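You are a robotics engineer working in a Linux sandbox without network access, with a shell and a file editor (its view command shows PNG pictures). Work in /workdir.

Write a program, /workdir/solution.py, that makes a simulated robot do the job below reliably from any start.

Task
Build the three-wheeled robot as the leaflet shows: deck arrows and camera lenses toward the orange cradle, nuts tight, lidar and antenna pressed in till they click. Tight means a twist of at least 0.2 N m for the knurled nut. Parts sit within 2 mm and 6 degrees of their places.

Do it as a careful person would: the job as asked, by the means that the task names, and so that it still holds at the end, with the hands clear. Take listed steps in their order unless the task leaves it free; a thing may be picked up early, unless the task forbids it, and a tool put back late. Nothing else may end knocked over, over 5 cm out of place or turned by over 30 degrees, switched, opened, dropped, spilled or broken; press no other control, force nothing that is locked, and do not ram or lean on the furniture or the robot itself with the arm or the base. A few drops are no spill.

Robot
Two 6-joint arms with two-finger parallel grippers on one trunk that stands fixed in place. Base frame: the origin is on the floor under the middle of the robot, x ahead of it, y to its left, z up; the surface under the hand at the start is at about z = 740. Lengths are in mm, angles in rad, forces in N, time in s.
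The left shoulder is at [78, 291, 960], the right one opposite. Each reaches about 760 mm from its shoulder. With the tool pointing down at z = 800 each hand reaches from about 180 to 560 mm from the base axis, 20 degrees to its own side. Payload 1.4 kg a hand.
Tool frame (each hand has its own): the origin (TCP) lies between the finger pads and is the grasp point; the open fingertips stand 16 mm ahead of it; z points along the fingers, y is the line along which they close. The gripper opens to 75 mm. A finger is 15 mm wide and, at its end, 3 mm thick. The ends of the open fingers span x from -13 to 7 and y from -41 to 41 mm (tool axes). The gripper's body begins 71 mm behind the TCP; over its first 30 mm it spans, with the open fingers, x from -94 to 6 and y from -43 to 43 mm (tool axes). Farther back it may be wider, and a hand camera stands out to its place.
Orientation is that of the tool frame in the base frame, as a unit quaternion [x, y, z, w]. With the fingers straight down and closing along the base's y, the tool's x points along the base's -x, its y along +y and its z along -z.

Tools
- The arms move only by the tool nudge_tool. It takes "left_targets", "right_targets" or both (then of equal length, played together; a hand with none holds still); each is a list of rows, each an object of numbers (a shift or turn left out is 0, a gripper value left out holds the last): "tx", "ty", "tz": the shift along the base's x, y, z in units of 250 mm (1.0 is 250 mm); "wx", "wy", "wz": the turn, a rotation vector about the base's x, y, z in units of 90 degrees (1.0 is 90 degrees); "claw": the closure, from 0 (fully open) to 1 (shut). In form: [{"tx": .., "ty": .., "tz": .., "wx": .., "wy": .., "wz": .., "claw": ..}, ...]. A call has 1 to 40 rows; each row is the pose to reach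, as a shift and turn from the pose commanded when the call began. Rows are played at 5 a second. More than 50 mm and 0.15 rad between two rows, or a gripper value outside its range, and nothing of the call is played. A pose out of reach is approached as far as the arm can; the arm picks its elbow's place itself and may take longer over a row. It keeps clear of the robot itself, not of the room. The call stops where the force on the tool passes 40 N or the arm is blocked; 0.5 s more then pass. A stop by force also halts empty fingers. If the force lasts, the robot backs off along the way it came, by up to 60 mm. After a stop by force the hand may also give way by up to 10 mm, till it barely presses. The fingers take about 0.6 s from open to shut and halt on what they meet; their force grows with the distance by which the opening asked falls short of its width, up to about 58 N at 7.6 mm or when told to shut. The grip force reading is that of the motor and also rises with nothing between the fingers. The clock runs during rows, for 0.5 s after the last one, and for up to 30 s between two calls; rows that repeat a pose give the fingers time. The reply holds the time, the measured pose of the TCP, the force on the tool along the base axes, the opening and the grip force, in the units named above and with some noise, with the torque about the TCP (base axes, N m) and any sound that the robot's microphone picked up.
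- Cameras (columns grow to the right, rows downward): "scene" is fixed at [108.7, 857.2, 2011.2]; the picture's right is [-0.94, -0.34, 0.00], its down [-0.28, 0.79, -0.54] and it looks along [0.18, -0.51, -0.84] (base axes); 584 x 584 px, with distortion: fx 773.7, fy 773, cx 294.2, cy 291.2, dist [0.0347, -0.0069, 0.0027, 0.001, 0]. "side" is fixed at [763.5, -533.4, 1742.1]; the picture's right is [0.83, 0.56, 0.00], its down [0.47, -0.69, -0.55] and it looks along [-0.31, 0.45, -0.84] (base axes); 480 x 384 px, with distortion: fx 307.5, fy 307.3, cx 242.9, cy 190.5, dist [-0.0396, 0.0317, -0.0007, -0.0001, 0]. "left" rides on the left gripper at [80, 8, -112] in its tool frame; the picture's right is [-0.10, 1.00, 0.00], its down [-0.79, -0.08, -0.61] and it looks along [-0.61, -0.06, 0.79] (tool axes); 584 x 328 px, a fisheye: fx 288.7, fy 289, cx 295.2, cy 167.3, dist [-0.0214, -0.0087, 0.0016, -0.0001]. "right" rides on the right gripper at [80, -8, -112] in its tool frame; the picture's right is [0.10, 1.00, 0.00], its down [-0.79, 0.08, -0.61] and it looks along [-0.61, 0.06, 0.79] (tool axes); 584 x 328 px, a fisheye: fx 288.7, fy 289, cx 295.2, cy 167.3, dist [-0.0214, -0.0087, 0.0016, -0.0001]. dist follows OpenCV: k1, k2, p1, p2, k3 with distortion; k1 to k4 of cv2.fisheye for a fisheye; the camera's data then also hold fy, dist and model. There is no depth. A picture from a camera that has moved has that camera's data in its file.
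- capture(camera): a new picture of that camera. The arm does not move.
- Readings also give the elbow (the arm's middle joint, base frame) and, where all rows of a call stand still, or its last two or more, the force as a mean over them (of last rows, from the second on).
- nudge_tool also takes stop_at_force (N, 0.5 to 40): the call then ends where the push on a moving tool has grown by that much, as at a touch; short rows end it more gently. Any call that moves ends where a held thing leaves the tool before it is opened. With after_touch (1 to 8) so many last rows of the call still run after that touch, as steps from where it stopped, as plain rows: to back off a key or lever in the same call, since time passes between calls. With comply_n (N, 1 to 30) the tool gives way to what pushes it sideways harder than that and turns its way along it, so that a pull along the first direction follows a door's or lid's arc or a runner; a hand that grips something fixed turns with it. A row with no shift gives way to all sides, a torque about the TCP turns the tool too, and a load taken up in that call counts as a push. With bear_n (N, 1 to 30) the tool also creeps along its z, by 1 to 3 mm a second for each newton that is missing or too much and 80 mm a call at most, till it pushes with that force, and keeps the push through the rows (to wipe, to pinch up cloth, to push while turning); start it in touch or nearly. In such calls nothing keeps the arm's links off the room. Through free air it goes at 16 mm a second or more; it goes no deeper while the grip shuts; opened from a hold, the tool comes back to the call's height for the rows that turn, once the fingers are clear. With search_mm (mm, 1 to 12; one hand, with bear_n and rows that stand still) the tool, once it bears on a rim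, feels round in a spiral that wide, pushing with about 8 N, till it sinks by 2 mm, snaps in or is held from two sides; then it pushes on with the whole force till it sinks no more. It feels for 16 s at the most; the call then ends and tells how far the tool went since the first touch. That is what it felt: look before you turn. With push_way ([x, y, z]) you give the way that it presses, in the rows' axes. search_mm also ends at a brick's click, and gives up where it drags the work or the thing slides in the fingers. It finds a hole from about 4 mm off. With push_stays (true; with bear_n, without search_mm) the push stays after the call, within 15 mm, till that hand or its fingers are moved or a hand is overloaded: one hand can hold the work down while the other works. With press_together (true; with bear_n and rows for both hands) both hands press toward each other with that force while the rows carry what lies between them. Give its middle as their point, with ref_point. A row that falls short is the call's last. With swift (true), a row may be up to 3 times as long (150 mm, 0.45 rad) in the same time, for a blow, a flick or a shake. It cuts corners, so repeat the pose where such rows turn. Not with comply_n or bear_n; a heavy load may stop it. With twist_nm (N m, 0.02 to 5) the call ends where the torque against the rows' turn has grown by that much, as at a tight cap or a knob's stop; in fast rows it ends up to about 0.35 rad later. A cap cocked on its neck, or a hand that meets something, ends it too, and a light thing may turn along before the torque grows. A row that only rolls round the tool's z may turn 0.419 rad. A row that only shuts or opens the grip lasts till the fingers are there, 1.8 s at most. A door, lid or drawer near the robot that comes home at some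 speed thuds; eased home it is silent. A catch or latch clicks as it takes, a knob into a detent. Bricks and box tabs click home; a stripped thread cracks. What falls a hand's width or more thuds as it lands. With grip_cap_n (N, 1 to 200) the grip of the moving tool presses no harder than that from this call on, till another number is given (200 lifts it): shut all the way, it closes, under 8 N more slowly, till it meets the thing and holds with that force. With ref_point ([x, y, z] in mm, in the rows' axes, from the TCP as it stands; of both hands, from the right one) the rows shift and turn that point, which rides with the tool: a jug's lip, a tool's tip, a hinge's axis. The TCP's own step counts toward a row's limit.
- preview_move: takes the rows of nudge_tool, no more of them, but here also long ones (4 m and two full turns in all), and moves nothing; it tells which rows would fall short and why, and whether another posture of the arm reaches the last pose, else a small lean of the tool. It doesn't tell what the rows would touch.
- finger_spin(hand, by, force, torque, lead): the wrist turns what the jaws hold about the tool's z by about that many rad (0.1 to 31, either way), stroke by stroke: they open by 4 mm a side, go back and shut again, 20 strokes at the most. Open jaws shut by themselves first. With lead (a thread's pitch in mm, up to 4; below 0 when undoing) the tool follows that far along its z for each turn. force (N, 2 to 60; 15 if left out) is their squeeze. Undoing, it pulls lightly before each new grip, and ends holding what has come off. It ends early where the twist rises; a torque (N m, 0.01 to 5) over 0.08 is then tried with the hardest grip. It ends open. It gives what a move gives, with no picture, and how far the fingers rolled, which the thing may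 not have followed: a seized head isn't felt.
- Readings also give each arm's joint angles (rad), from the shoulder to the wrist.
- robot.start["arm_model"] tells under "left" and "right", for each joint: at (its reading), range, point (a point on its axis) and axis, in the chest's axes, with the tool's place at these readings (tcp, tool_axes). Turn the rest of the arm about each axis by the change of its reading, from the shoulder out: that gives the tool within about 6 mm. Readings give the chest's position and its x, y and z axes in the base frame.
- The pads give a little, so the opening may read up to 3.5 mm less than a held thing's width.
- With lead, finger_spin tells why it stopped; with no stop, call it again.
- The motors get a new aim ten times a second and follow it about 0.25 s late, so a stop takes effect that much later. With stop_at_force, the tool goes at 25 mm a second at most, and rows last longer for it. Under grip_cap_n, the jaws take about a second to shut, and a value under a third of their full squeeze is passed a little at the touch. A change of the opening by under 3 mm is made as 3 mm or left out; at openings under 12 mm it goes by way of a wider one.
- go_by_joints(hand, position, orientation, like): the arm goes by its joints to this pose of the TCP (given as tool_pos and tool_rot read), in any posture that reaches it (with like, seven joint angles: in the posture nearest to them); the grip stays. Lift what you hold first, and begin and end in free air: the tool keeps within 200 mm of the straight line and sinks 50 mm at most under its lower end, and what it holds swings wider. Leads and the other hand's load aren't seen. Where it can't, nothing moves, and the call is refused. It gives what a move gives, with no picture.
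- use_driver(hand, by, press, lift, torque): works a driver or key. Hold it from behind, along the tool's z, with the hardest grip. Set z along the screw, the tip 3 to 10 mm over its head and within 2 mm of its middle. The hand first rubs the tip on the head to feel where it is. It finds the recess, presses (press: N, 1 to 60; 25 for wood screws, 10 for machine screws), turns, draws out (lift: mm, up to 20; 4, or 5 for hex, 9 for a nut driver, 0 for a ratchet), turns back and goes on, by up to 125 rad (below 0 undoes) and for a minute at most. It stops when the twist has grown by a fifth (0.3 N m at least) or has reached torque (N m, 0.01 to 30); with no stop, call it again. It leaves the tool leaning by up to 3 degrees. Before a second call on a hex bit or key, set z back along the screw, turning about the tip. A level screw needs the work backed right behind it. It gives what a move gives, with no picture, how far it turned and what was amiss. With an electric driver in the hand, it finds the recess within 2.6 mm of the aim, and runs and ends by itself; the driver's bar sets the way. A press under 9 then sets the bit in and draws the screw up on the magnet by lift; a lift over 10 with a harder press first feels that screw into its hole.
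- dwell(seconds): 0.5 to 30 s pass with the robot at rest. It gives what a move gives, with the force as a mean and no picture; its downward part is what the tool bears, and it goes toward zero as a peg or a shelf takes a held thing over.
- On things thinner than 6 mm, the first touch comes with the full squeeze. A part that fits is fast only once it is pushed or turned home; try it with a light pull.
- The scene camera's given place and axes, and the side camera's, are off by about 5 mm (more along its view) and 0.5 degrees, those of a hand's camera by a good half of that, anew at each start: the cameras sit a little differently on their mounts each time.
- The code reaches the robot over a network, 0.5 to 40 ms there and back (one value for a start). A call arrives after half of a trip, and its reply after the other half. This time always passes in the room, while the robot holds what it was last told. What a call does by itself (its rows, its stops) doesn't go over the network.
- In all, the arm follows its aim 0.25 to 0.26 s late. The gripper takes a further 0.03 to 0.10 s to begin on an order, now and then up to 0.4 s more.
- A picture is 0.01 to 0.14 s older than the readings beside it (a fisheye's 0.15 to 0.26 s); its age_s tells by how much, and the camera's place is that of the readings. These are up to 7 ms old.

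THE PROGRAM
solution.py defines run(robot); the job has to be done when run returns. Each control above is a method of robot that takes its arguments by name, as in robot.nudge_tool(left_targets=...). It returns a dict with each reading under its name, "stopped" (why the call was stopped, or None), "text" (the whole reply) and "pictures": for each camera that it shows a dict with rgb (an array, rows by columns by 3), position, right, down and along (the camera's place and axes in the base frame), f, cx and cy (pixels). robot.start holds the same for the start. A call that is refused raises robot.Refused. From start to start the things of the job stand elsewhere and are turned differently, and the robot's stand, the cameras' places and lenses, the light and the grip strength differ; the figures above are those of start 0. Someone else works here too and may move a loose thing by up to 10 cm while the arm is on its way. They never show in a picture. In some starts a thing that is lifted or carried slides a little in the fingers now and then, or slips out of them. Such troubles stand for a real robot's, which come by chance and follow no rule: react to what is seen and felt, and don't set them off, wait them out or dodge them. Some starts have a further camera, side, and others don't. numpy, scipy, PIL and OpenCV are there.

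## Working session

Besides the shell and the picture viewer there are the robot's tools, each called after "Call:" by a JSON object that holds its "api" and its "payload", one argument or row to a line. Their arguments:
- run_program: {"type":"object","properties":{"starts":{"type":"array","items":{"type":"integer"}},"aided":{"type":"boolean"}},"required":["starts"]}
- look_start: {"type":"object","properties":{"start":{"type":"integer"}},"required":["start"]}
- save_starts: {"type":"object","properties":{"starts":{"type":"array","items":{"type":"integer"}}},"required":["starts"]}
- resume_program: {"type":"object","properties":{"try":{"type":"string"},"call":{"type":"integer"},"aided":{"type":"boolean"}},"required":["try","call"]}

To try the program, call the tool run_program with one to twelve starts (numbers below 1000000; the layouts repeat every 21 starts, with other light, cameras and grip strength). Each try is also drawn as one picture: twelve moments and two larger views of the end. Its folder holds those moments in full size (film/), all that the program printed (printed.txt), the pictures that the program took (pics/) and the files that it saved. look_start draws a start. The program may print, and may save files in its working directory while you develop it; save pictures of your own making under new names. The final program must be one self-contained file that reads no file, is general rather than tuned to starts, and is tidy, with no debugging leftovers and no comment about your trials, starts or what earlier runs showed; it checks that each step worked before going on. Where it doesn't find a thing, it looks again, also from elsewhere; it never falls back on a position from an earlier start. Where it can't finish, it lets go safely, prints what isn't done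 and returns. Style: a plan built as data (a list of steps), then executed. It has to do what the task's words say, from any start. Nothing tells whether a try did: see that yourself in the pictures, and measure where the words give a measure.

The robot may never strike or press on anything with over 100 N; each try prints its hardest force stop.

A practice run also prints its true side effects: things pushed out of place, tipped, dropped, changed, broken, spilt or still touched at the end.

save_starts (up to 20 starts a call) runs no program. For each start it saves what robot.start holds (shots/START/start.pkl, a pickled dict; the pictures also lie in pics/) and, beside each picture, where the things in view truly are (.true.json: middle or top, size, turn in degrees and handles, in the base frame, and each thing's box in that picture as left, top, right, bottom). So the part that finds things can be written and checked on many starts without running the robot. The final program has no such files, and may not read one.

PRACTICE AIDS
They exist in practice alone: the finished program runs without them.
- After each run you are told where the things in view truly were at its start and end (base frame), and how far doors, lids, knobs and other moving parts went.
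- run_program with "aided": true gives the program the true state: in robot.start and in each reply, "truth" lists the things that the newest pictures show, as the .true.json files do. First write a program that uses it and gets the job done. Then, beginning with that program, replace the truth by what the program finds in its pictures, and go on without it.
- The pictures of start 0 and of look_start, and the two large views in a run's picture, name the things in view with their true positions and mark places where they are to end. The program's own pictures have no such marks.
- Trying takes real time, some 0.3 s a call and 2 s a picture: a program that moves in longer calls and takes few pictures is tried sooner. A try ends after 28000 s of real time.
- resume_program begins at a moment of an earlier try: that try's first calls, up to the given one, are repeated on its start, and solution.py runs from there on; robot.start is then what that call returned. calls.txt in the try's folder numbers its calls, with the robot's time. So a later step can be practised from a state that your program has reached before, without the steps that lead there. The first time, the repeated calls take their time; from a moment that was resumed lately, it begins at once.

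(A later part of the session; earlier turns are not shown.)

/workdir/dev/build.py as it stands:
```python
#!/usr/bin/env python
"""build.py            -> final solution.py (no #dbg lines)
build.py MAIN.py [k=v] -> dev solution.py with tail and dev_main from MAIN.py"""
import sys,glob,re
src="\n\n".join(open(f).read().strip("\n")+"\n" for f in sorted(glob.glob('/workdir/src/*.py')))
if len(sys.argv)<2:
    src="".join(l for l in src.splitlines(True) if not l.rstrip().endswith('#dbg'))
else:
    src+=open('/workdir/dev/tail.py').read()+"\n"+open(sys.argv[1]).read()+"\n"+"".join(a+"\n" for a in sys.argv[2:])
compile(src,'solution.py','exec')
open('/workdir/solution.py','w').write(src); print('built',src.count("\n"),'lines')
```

```bash
cd /workdir && python dev/build.py; for d in runs/050_*; do echo $d; grep -h "SAMPLE\|TROUBLE\|no move" $d/notes.txt | sed "s/  */ /g; s/ [0-9]*s\] / /; s/SAMPLE //; s/'centre': //; s/'yaw': [-0-9.]*, //; s/\.0\([],]\)/\1/g; s/\([0-9][0-9]\)\.[0-9]*/\1/g" | cut -c1-100; done
```

```text
built 2795 lines
runs/050_start0
[91 dropped computer [575 477 750] [0. 0. 1.] {'tilt': 0, [573, 473, 751], 'yaw': 25}
[119 dropped drive [ 340 -224 760] [ 0.2 -0.13 0.97] {'tilt': 14, [339, -228, 761], 'yaw': 86}
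[149 dropped lidar [ 263 -614 763] [-0.02 1. -0.01] None
[187 dropped stereo [ 380 -557 748] [-1. 0. -0.01] {'tilt': 90, [378, -561, 752], 'yaw': -174}
[214 dropped nut [316 -60 747] [ 0.03 0.04 -1. ] None
[242 dropped drive [428 355 760 ] [ 0.19 -0.2 0.96] None
[271 righted stereo [292 74 750] [-1. -0.01 0.02] None
[352 dropped nut [473 401 749] [0.04 0.02 1. ] None
[379 dropped stereo [306 77 751] [-1. -0.01 0.02] None
[410 dropped computer [319 59 755 ] [-0. 0. 1.] None
[452 dropped lidar [ 401 -562 761] [-0.01 0.02 1. ] None
[480 dropped drive [365 128 760 ] [ 0.18 -0.2 0.96] None
[480 no move stereo
[508 dropped nut [ 490 -487 747] [ 0.02 -0.06 -1. ] None
[535 dropped drive [ 550 -607 759] [ 0.23 -0.19 0.95] None
[574 dropped battery [576 8.06 754] [-0.01 -0. 1. ] None
[607 dropped drive [ 280 -530 760] [ 0.21 0.97 -0.14] None
[635 righted drive [ 298 -500 761] [0.19 0.2 0.96] None
[857 dropped computer [452 440 755] [-0.01 0. 1. ] None
[885 dropped drive [ 612 -647 755] [ 0.25 -0.51 0.82] None
[899 TROUBLE the right arm was stopped: right hand out of reach, approached as far as the arm can 
[949 righted stereo [287 74 749] [-1. -0.01 0.05] None
[949 no move nut
[1049 TROUBLE the right hand finds no place to look from 
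[1078 dropped battery [ 253 -595 756] [-1. 0. 0.01] None
[1108 dropped drive [ 647 -530 758] [ 0.2 -0.09 0.98] None
[1118 no move stereo
[1212 dropped computer lost
runs/050_start10
[93 dropped computer [377 -35 754 ] [ 0.08 -0. 1. ] {'tilt': 176, [369, -40, 752], 'yaw': -9.0}
[156 dropped drive [532 534 761] [ 0.2 -0.18 0.96] {'tilt': 16, [525, 530, 761], 'yaw': 59}
[184 dropped lidar [452 218 763] [-0.44 -0.04 0.89] None
[214 dropped drive [391 165 760] [0.19 0.03 0.98] {'tilt': 12, [384, 162, 761], 'yaw': -93}
[228 TROUBLE the right arm was stopped: right hand out of reach, approached as far as the arm can 
[408 dropped nut [ 410 -377 748 ] [-0.2 0.01 0.98] {'tilt': 0, [446, -122, 748], 'yaw': -88}
[558 TROUBLE the stereo camera was not to be seen 
[558 no move battery
[585 dropped drive [413 60 760] [ 0.2 -0.98 -0.09] {'tilt': 96, [406, 57, 761], 'yaw': -77}
[596 TROUBLE the fingers do not get down beside the drive unit 
[716 dropped computer [ 467 -493 754] [1. 0. 0.01] {'tilt': 90, [460, -495, 757], 'yaw': -51}
[884 TROUBLE the stereo camera was not to be seen 
runs/050_start11
[87 dropped drive [589 58 760] [0.2 0.98 0.09] {'tilt': 96, [582, 57, 761], 'yaw': -140}
[116 dropped drive [499 471 760] [0.2 0.97 0.12] {'tilt': 97, [494, 468, 761], 'yaw': -154}
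[144 dropped stereo [ 272 -590 749] [ 0. -0.01 1. ] {'tilt': 0, [266, -593, 754], 'yaw': -62}
[171 dropped nut [ 470 -520 747] [ 0.05 -0.03 -1. ] {'tilt': 180, [463, -524, 748], 'yaw': 172}
[199 dropped drive [312 67 760] [ 0.2 -0.3 0.93] {'tilt': 22, [306, 65, 761], 'yaw': 101}
[229 dropped stereo [ 369 -225 751] [-1. 0. 0.01] {'tilt': 90, [363, -228, 752], 'yaw': -118}
[258 dropped battery [485 564 757] [ 1. -0.01 0.02] {'tilt': 90, [479, 560, 758], 'yaw': 1.0}
[272 TROUBLE the left arm was stopped: left hand out of reach, approached as far as the arm can 
[344 dropped nut [ 412 -544 750] [ 0.01 1. -0.02] {'tilt': 180, [463, -524, 748], 'yaw': 172}
[380 dropped computer [413 503 750] [-0.01 0. 1. ] {'tilt': 0, [406, 499, 751], 'yaw': 66}
[496 righted drive [445 393 760] [ 0.2 -0.19 0.96] {'tilt': 16, [439, 390, 761], 'yaw': 178}
[598 dropped stereo [227 41 751] [ 1. 0.01 -0. ] {'tilt': 90, [221, 38, 752], 'yaw': -175}
[776 dropped drive [473 274 777] [-0.2 -0.37 0.91] {'tilt': 90, [466, 270, 777], 'yaw': 93}
[788 no move stereo
[971 TROUBLE the left hand finds no place to look from 
[971 no move stereo
[1068 dropped computer [324 490 756] [-0.02 -0.01 1. ] None
runs/050_start13
[88 dropped drive [365 561 758] [0.2 0.06 0.98] {'tilt': 12, [369, 561, 761], 'yaw': -140}
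[132 dropped battery [424 -62 754] [-0.01 0. -1. ] {'tilt': 180, [428, -63, 755], 'yaw': -64}
[146 TROUBLE the left arm was stopped: left hand out of reach, approached as far as the arm can 
[185 dropped nut [425 -8.92 751] [-1. -0.01 0.01] {'tilt': 90, [430, -10, 753], 'yaw': -86}
[185 no move stereo
[185 no move computer
[214 righted drive [370 168 764] [ 0.09 1. -0.02] {'tilt': 90, [375, 167, 761], 'yaw': -46}
[244 dropped lidar [352 83 761] [0.02 0. 1. ] None
[272 righted drive [485 468 763] [0.1 0.99 0. ] {'tilt': 88, [489, 469, 761], 'yaw': 0.0}
[272 no move stereo
[300 dropped nut [ 457 -368 741] [ 0.01 -0.03 1. ] None
[314 TROUBLE the left arm was stopped: left hand out of reach, approached as far as the arm can 
[325 no move stereo
[366 dropped drive [ 416 -288 761 ] [ 0.2 -0.06 0.98] None
[394 dropped nut [339 168 747] [0.02 0.01 1. ] {'tilt': 0, [343, 168, 748], 'yaw': 9.0}
[404 no move computer
[431 dropped drive [ 443 -456 761] [ 0.2 -0.15 0.97] {'tilt': 165, [448, -457, 761], 'yaw': -169}
[444 TROUBLE the left arm was stopped: stopped in row 7 (left hand): the held thing left the tool; t
[482 dropped drive [400 137 760] [0.19 0.19 0.96] {'tilt': 164, [405, 136, 761], 'yaw': -98}
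[564 dropped drive [ 404 -159 760] [0.19 0.98 0.07] {'tilt': 95, [409, -161, 761], 'yaw': 5.0}
[592 dropped drive [ 440 -430 760] [0.19 0.47 0.86] {'tilt': 91, [445, -432, 761], 'yaw': -121}
[640 dropped drive [479 476 760] [0.2 0.09 0.98] {'tilt': 13, [483, 475, 761], 'yaw': 50}
[669 dropped nut [342 11 746] [0.01 0. 1. ] {'tilt': 0, [348, 9, 748], 'yaw': 178}
[685 no move computer
[723 dropped lidar [319 327 761] [ 0.01 0.01 -1. ] None
[750 dropped drive [389 594 760] [0.2 0.3 0.93] {'tilt': 21, [393, 594, 761], 'yaw': 30}
[823 dropped nut [716 -74 752] [-1. -0. 0.01] {'tilt': 90, [430, -10, 753], 'yaw': -86}
[915 dropped drive lost
[929 TROUBLE the fingers do not get down beside the stereo camera 
[1111 dropped drive [ 411 -248 760] [ 0.2 -0.97 -0.14] {'tilt': 98, [417, -250, 761], 'yaw': -93}
[1139 righted drive [ 373 -455 759] [ 0.17 -0.27 0.95] {'tilt': 16, [377, -457, 761], 'yaw': 88}
runs/050_start16
[154 dropped drive lost
[251 dropped stereo [ 306 -510 749] [ 0.02 -0. 1. ] {'tilt': 90, [310, -508, 752], 'yaw': -57}
[352 dropped battery [483 348 755] [0.01 0. 1. ] {'tilt': 0, [484, 351, 755], 'yaw': 156}
[369 TROUBLE the right arm was stopped: stopped in row 5 (right hand): the held thing left the tool;
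[548 dropped nut [493 152 751 ] [ 0.02 -0.01 -1. ] {'tilt': 0, [305, -227, 748], 'yaw': 46}
[578 righted stereo [296 72 750] [-1. 0.01 -0.01] {'tilt': 90, [297, 73, 752], 'yaw': -45}
[675 dropped computer [298 491 755] [ 1. -0.01 -0.03] {'tilt': 90, [298, 493, 757], 'yaw': 55}
[774 TROUBLE the right arm was stopped: stopped in row 7 (right hand): the held thing left the tool;
[1031 dropped stereo [280 -93 749] [0.03 0.02 1. ] {'tilt': 90, [283, -91, 752], 'yaw': 132}
runs/050_start17
[87 dropped drive [473 597 760] [ 0.2 -0.06 0.98] {'tilt': 12, [471, 598, 761], 'yaw': -178}
[115 dropped stereo [ 483 -413 752] [-0. 0. 1.] {'tilt': 0, [482, -412, 754], 'yaw': 14}
[147 dropped battery [418 453 756] [ 1. -0.01 -0.01] {'tilt': 90, [416, 454, 758], 'yaw': -13}
[160 TROUBLE the left arm was stopped: stopped in row 7 (left hand): the held thing left the tool; t
[200 dropped nut [280 -0.9 748] [ 0.02 0.04 -1. ] {'tilt': 0, [587, -57, 748], 'yaw': 86}
[210 TROUBLE the right arm was stopped: stopped in row 9 (right hand): the held thing left the tool;
[258 dropped drive [412 593 759] [ 0.19 -0.38 0.9 ] {'tilt': 98, [412, 593, 761], 'yaw': 17}
[287 righted drive [ 331 -232 760] [0.19 0.19 0.96] {'tilt': 16, [331, -231, 761], 'yaw': 32}
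[314 dropped lidar [ 374 -470 762] [-1. 0.02 -0.03] None
[406 dropped drive lost
[503 dropped stereo [ 399 -361 751] [0.02 0. 1. ] {'tilt': 0, [457, -397, 754], 'yaw': -29}
[605 dropped nut [ 428 -494 747] [ 0.03 -0.01 -1. ] {'tilt': 180, [427, -493, 748], 'yaw': -123}
[703 dropped drive [542 486 759] [ 0.2 0.98 -0.02] {'tilt': 91, [541, 487, 761], 'yaw': 56}
[733 righted drive [541 485 758] [0.19 0.19 0.96] {'tilt': 16, [540, 487, 761], 'yaw': 2.0}
[756 TROUBLE the fingers do not hold the battery as meant 
[797 dropped nut [ 476 -430 741] [0.07 0.02 1. ] None
[835 dropped computer [338 477 751] [ 0.02 -0.01 -1. ] None
[865 dropped drive [ 207 -223 763] [0.02 0.16 0.99] None
[1093 dropped stereo [344 -51 753] [ 0.02 -0.01 1. ] None
[1121 dropped nut [ 500 -409 742] [ 0.08 -0.03 1. ] None
[1155 dropped drive [340 592 760 ] [0.2 0.98 0.08] None
[1169 TROUBLE the fingers do not get down beside the drive unit 
[1234 dropped stereo [441 595 752] [0.05 0.02 1. ] None
[1263 dropped battery [ 314 -255 754] [-0. -0.01 1. ] None
runs/050_start2
[122 dropped drive [406 537 758 ] [0.2 0.29 0.93] {'tilt': 21, [412, 540, 761], 'yaw': -177}
[152 dropped stereo [ 430 -491 752] [ 0.02 -0. 1. ] {'tilt': 180, [433, -489, 754], 'yaw': -177}
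[180 dropped nut [ 428 -469 748] [ 0.04 -0.05 -1. ] None
[208 dropped drive [518 563 759] [ 0.2 -0.6 0.77] None
[236 dropped stereo [ 494 -212 756] [ 0.04 -0.03 1. ] {'tilt': 0, [334, 37, 14], 'yaw': -73}
[264 dropped battery [418 405 753 ] [ 0.01 0. -1. ] None
[293 dropped drive [541 411 758] [0.19 0.32 0.93] None
[443 TROUBLE the stereo camera was not to be seen 
[476 dropped computer [ 458 -225 752] [0.04 0.01 1. ] None
[506 dropped drive [ 526 -158 760] [ 0.21 0.98 -0.08] None
[506 no move drive
[524 TROUBLE the fingers do not hold the drive unit as meant 
[528 no move stereo
[550 TROUBLE the left arm was stopped: stopped in row 8 (left hand): the held thing left the tool; t
[561 no move stereo
[590 righted battery [346 440 758] [ 1. 0. -0.01] {'tilt': 90, [350, 441, 758], 'yaw': 1.0}
[617 dropped drive [440 401 760 ] [ 0.2 -0.98 -0.07] {'tilt': 95, [444, 404, 761], 'yaw': -112}
[645 righted drive [460 428 761] [ 0.2 -0.19 0.96] {'tilt': 16, [465, 430, 761], 'yaw': 177}
[674 dropped nut [385 -53 747] [ 0.03 -0.03 -1. ] None
[674 no move stereo
[758 dropped lidar [357 117 764] [ 0.07 1. -0.03] None
[786 dropped drive [529 473 796] [-0.29 -0.56 0.78] None
[786 no move stereo
[786 no move nut
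[869 no move stereo
[967 dropped battery [328 -22 753] [-0.01 -0.01 -1. ] None
[978 TROUBLE the fingers do not hold the drive unit as meant 
[982 no move nut
[982 no move stereo
[1080 dropped computer [418 82 755] [0. 0. 1.] None
[1193 TROUBLE the fingers do not hold the drive unit as meant 
[1196 no move stereo
[1196 no move nut
[1228 righted drive [ 402 -551 758 ] [0.2 0.19 0.96] None
[1228 no move stereo
runs/050_start3
[117 TROUBLE the left hand finds no place to look from 
[146 dropped nut [347 -8.4 748] [ 0.05 0.02 -1. ] None
[173 dropped stereo [ 331 -591 757] [-0.15 0.01 0.99] None
[204 dropped computer [ 511 -256 768] [-0.01 -0.16 0.99] None
[233 dropped drive [379 95 760 ] [0.2 0.1 0.98] None
[358 dropped nut [ 558 -257 748] [-0.03 -0.04 1. ] None
[588 dropped battery [356 563 755 ] [-0.01 -0. 1. ] None
[615 dropped drive [353 128 761] [ 0.2 -0.97 0.15] None
[642 dropped drive [364 104 760] [0.19 0.19 0.96] None
[735 dropped nut lost
[745 TROUBLE the fingers do not get down beside the stereo camera 
[849 dropped computer [317 -70 755 ] [0.01 0. 1. ] None
[878 dropped drive [ 349 -468 760] [ 0.2 -0.05 0.98] None
[941 dropped lidar [495 -95 759] [-0.29 -0.18 0.94] None
[969 dropped drive [ 379 -461 758] [ 0.19 0.98 -0.06] None
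[1006 dropped stereo [358 145 750] [-1. -0.02 -0. ] None
[1006 no move nut
[1034 righted drive [ 323 -489 760 ] [0.2 0.19 0.96] None
[1034 no move stereo
[1064 dropped battery [469 539 757] [ 1. -0.01 0.01] None
runs/050_start5
[88 dropped drive [435 485 760] [0.19 0.23 0.95] {'tilt': 86, [443, 480, 761], 'yaw': -101}
[125 dropped nut [479 90 748] [ 0. -0.03 1. ] {'tilt': 0, [485, 88, 748], 'yaw': 26}
[153 dropped stereo [ 331 -435 752] [ 0.12 -0.01 0.99] {'tilt': 90, [330, -443, 752], 'yaw': -38}
[181 dropped computer [330 98 751] [ 0.01 -0.01 1. ] {'tilt': 0, [337, 95, 751], 'yaw': -131}
[208 dropped drive [501 373 761] [ 0.2 -0.51 0.84] {'tilt': 16, [509, 369, 761], 'yaw': -171}
[248 dropped drive [612 422 761 ] [ 0.19 -0.16 0.97] {'tilt': 165, [619, 417, 761], 'yaw': -115}
[289 dropped nut [ 374 -373 746] [0.01 0.02 1. ] {'tilt': 0, [753, -381, 748], 'yaw': 69}
[318 dropped drive [353 507 762] [ 0.2 -0.28 0.94] {'tilt': 160, [362, 505, 761], 'yaw': -127}
[346 dropped stereo [ 432 -158 751] [-1. -0.01 0.01] {'tilt': 90, [437, -161, 752], 'yaw': -108}
[379 dropped battery [398 114 754] [ 0.02 -0.01 -1. ] None
[426 righted stereo [450 204 752] [-1. 0. 0.01] None
[453 dropped computer [511 550 756] [0.02 0.03 1. ] None
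[489 dropped lidar [ 378 -113 764] [ 0.01 1. -0.02] None
[518 dropped drive [625 559 760] [ 0.21 -0.97 0.08] None
[518 no move drive
[547 dropped stereo [325 505 751] [ 1. -0.01 -0.01] None
[575 dropped nut [ 461 -568 746] [ 0.01 -0.05 -1. ] None
[603 dropped drive [390 504 761] [0.19 0.11 0.97] None
[630 dropped stereo [483 436 751] [ 1. -0.01 0.01] None
[659 righted battery [394 77 759] [-1. 0.01 -0. ] None
[686 dropped drive [631 367 759] [0.2 0.24 0.95] None
[714 dropped nut [317 22 748 ] [ 0.01 -0.02 1. ] None
[744 righted stereo [ 421 -205 751] [ 1. 0.01 -0.01] None
[775 dropped computer [560 346 751] [-0.02 -0. 1. ] {'tilt': 0, [568, 342, 751], 'yaw': 104}
[802 dropped drive [551 505 761] [ 0.19 -0.98 0.1 ] {'tilt': 96, [559, 501, 761], 'yaw': -122}
[829 dropped drive [470 438 761] [ 0.2 -0.97 -0.12] {'tilt': 83, [478, 434, 761], 'yaw': 162}
[859 dropped lidar [ 420 -128 762] [-0.01 -0.02 1. ] None
[887 righted drive [484 459 761 ] [ 0.2 -0.22 0.96] {'tilt': 163, [492, 455, 761], 'yaw': 179}
[915 dropped stereo [ 418 -484 752] [1. 0. 0.02] {'tilt': 90, [421, -489, 752], 'yaw': -57}
[943 dropped nut [325 115 742 ] [-0.01 -0.03 1. ] {'tilt': 180, [332, 112, 748], 'yaw': -142}
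[970 dropped drive [459 166 761] [ 0.2 -0.98 0.03] {'tilt': 92, [466, 163, 761], 'yaw': 127}
[998 righted drive [361 523 762] [ 0.19 -0.19 0.96] {'tilt': 164, [371, 520, 761], 'yaw': -152}
[1026 dropped stereo [396 -81 753] [ 0.03 -0. 1. ] {'tilt': 180, [401, -83, 754], 'yaw': -142}
[1054 righted battery [ 429 -456 754] [0.01 0.01 1. ] {'tilt': 0, [432, -460, 755], 'yaw': 180}
[1146 dropped drive lost
[1243 dropped nut [485 204 742] [0.03 0.06 1. ] None
runs/050_start9
[87 dropped drive [470 474 759] [ 0.19 -0.23 0.96] {'tilt': 18, [469, 471, 761], 'yaw': -45}
[179 dropped stereo lost
[207 dropped nut [431 19 742] [0.01 0.02 1. ] {'tilt': 0, [496, -126, 748], 'yaw': 166}
[386 dropped battery lost
[405 TROUBLE the right arm was stopped: right hand out of reach, approached as far as the arm can 
[585 dropped nut [ 505 -275 747] [-0. -0.02 -1. ] {'tilt': 180, [503, -278, 748], 'yaw': -54}
[585 no move stereo
[675 TROUBLE the fingers do not hold the drive unit as meant 
[776 dropped lidar [445 18 764] [ 0.06 1. -0.02] None
[873 dropped drive [466 500 760] [ 0.19 -0.26 0.95] {'tilt': 19, [463, 499, 761], 'yaw': 126}
[873 no move stereo
[973 dropped nut [ 625 -444 747] [-0.02 -0.05 -1. ] {'tilt': 180, [622, -447, 748], 'yaw': 101}
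[1072 dropped drive [483 446 760] [0.2 0.97 0.14] {'tilt': 82, [481, 444, 761], 'yaw': 97}
[1100 righted drive [423 525 761] [0.2 0.19 0.96] {'tilt': 16, [421, 524, 761], 'yaw': -177}
[1100 no move stereo
[1170 TROUBLE the battery was not to be seen 
```

```bash
cd /workdir; ls; wc -l src/*.py; ls runs | tail -30; nproc; free -g
```

```text
dev
n
pics
runs
shots
solution.py
src
start0
tmp
   159 src/a_math.py
   141 src/b_shapes.py
   190 src/c_parts.py
   513 src/d_vision.py
   232 src/e_search.py
   271 src/f_arm.py
   152 src/g_space.py
   198 src/h_eyes.py
   304 src/i_grasps.py
   630 src/j_hands.py
    37 src/k_plan.py
  2827 total
047_start317
047_start319
047_start320
047_start322
047_start324
047_start325
047_start326
047_start328
047_start334
048_start316
048_start320
048_start322
048_start325
048_start330
048_start333
048_start334
048_start339
048_start343
048_start346
049_start325
050_start0
050_start10
050_start11
050_start13
050_start16
050_start17
050_start2
050_start3
050_start5
050_start9
2
               total        used        free      shared  buff/cache   available
Mem:               3           0           2           0           1           3
Swap:              0           0           0
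```

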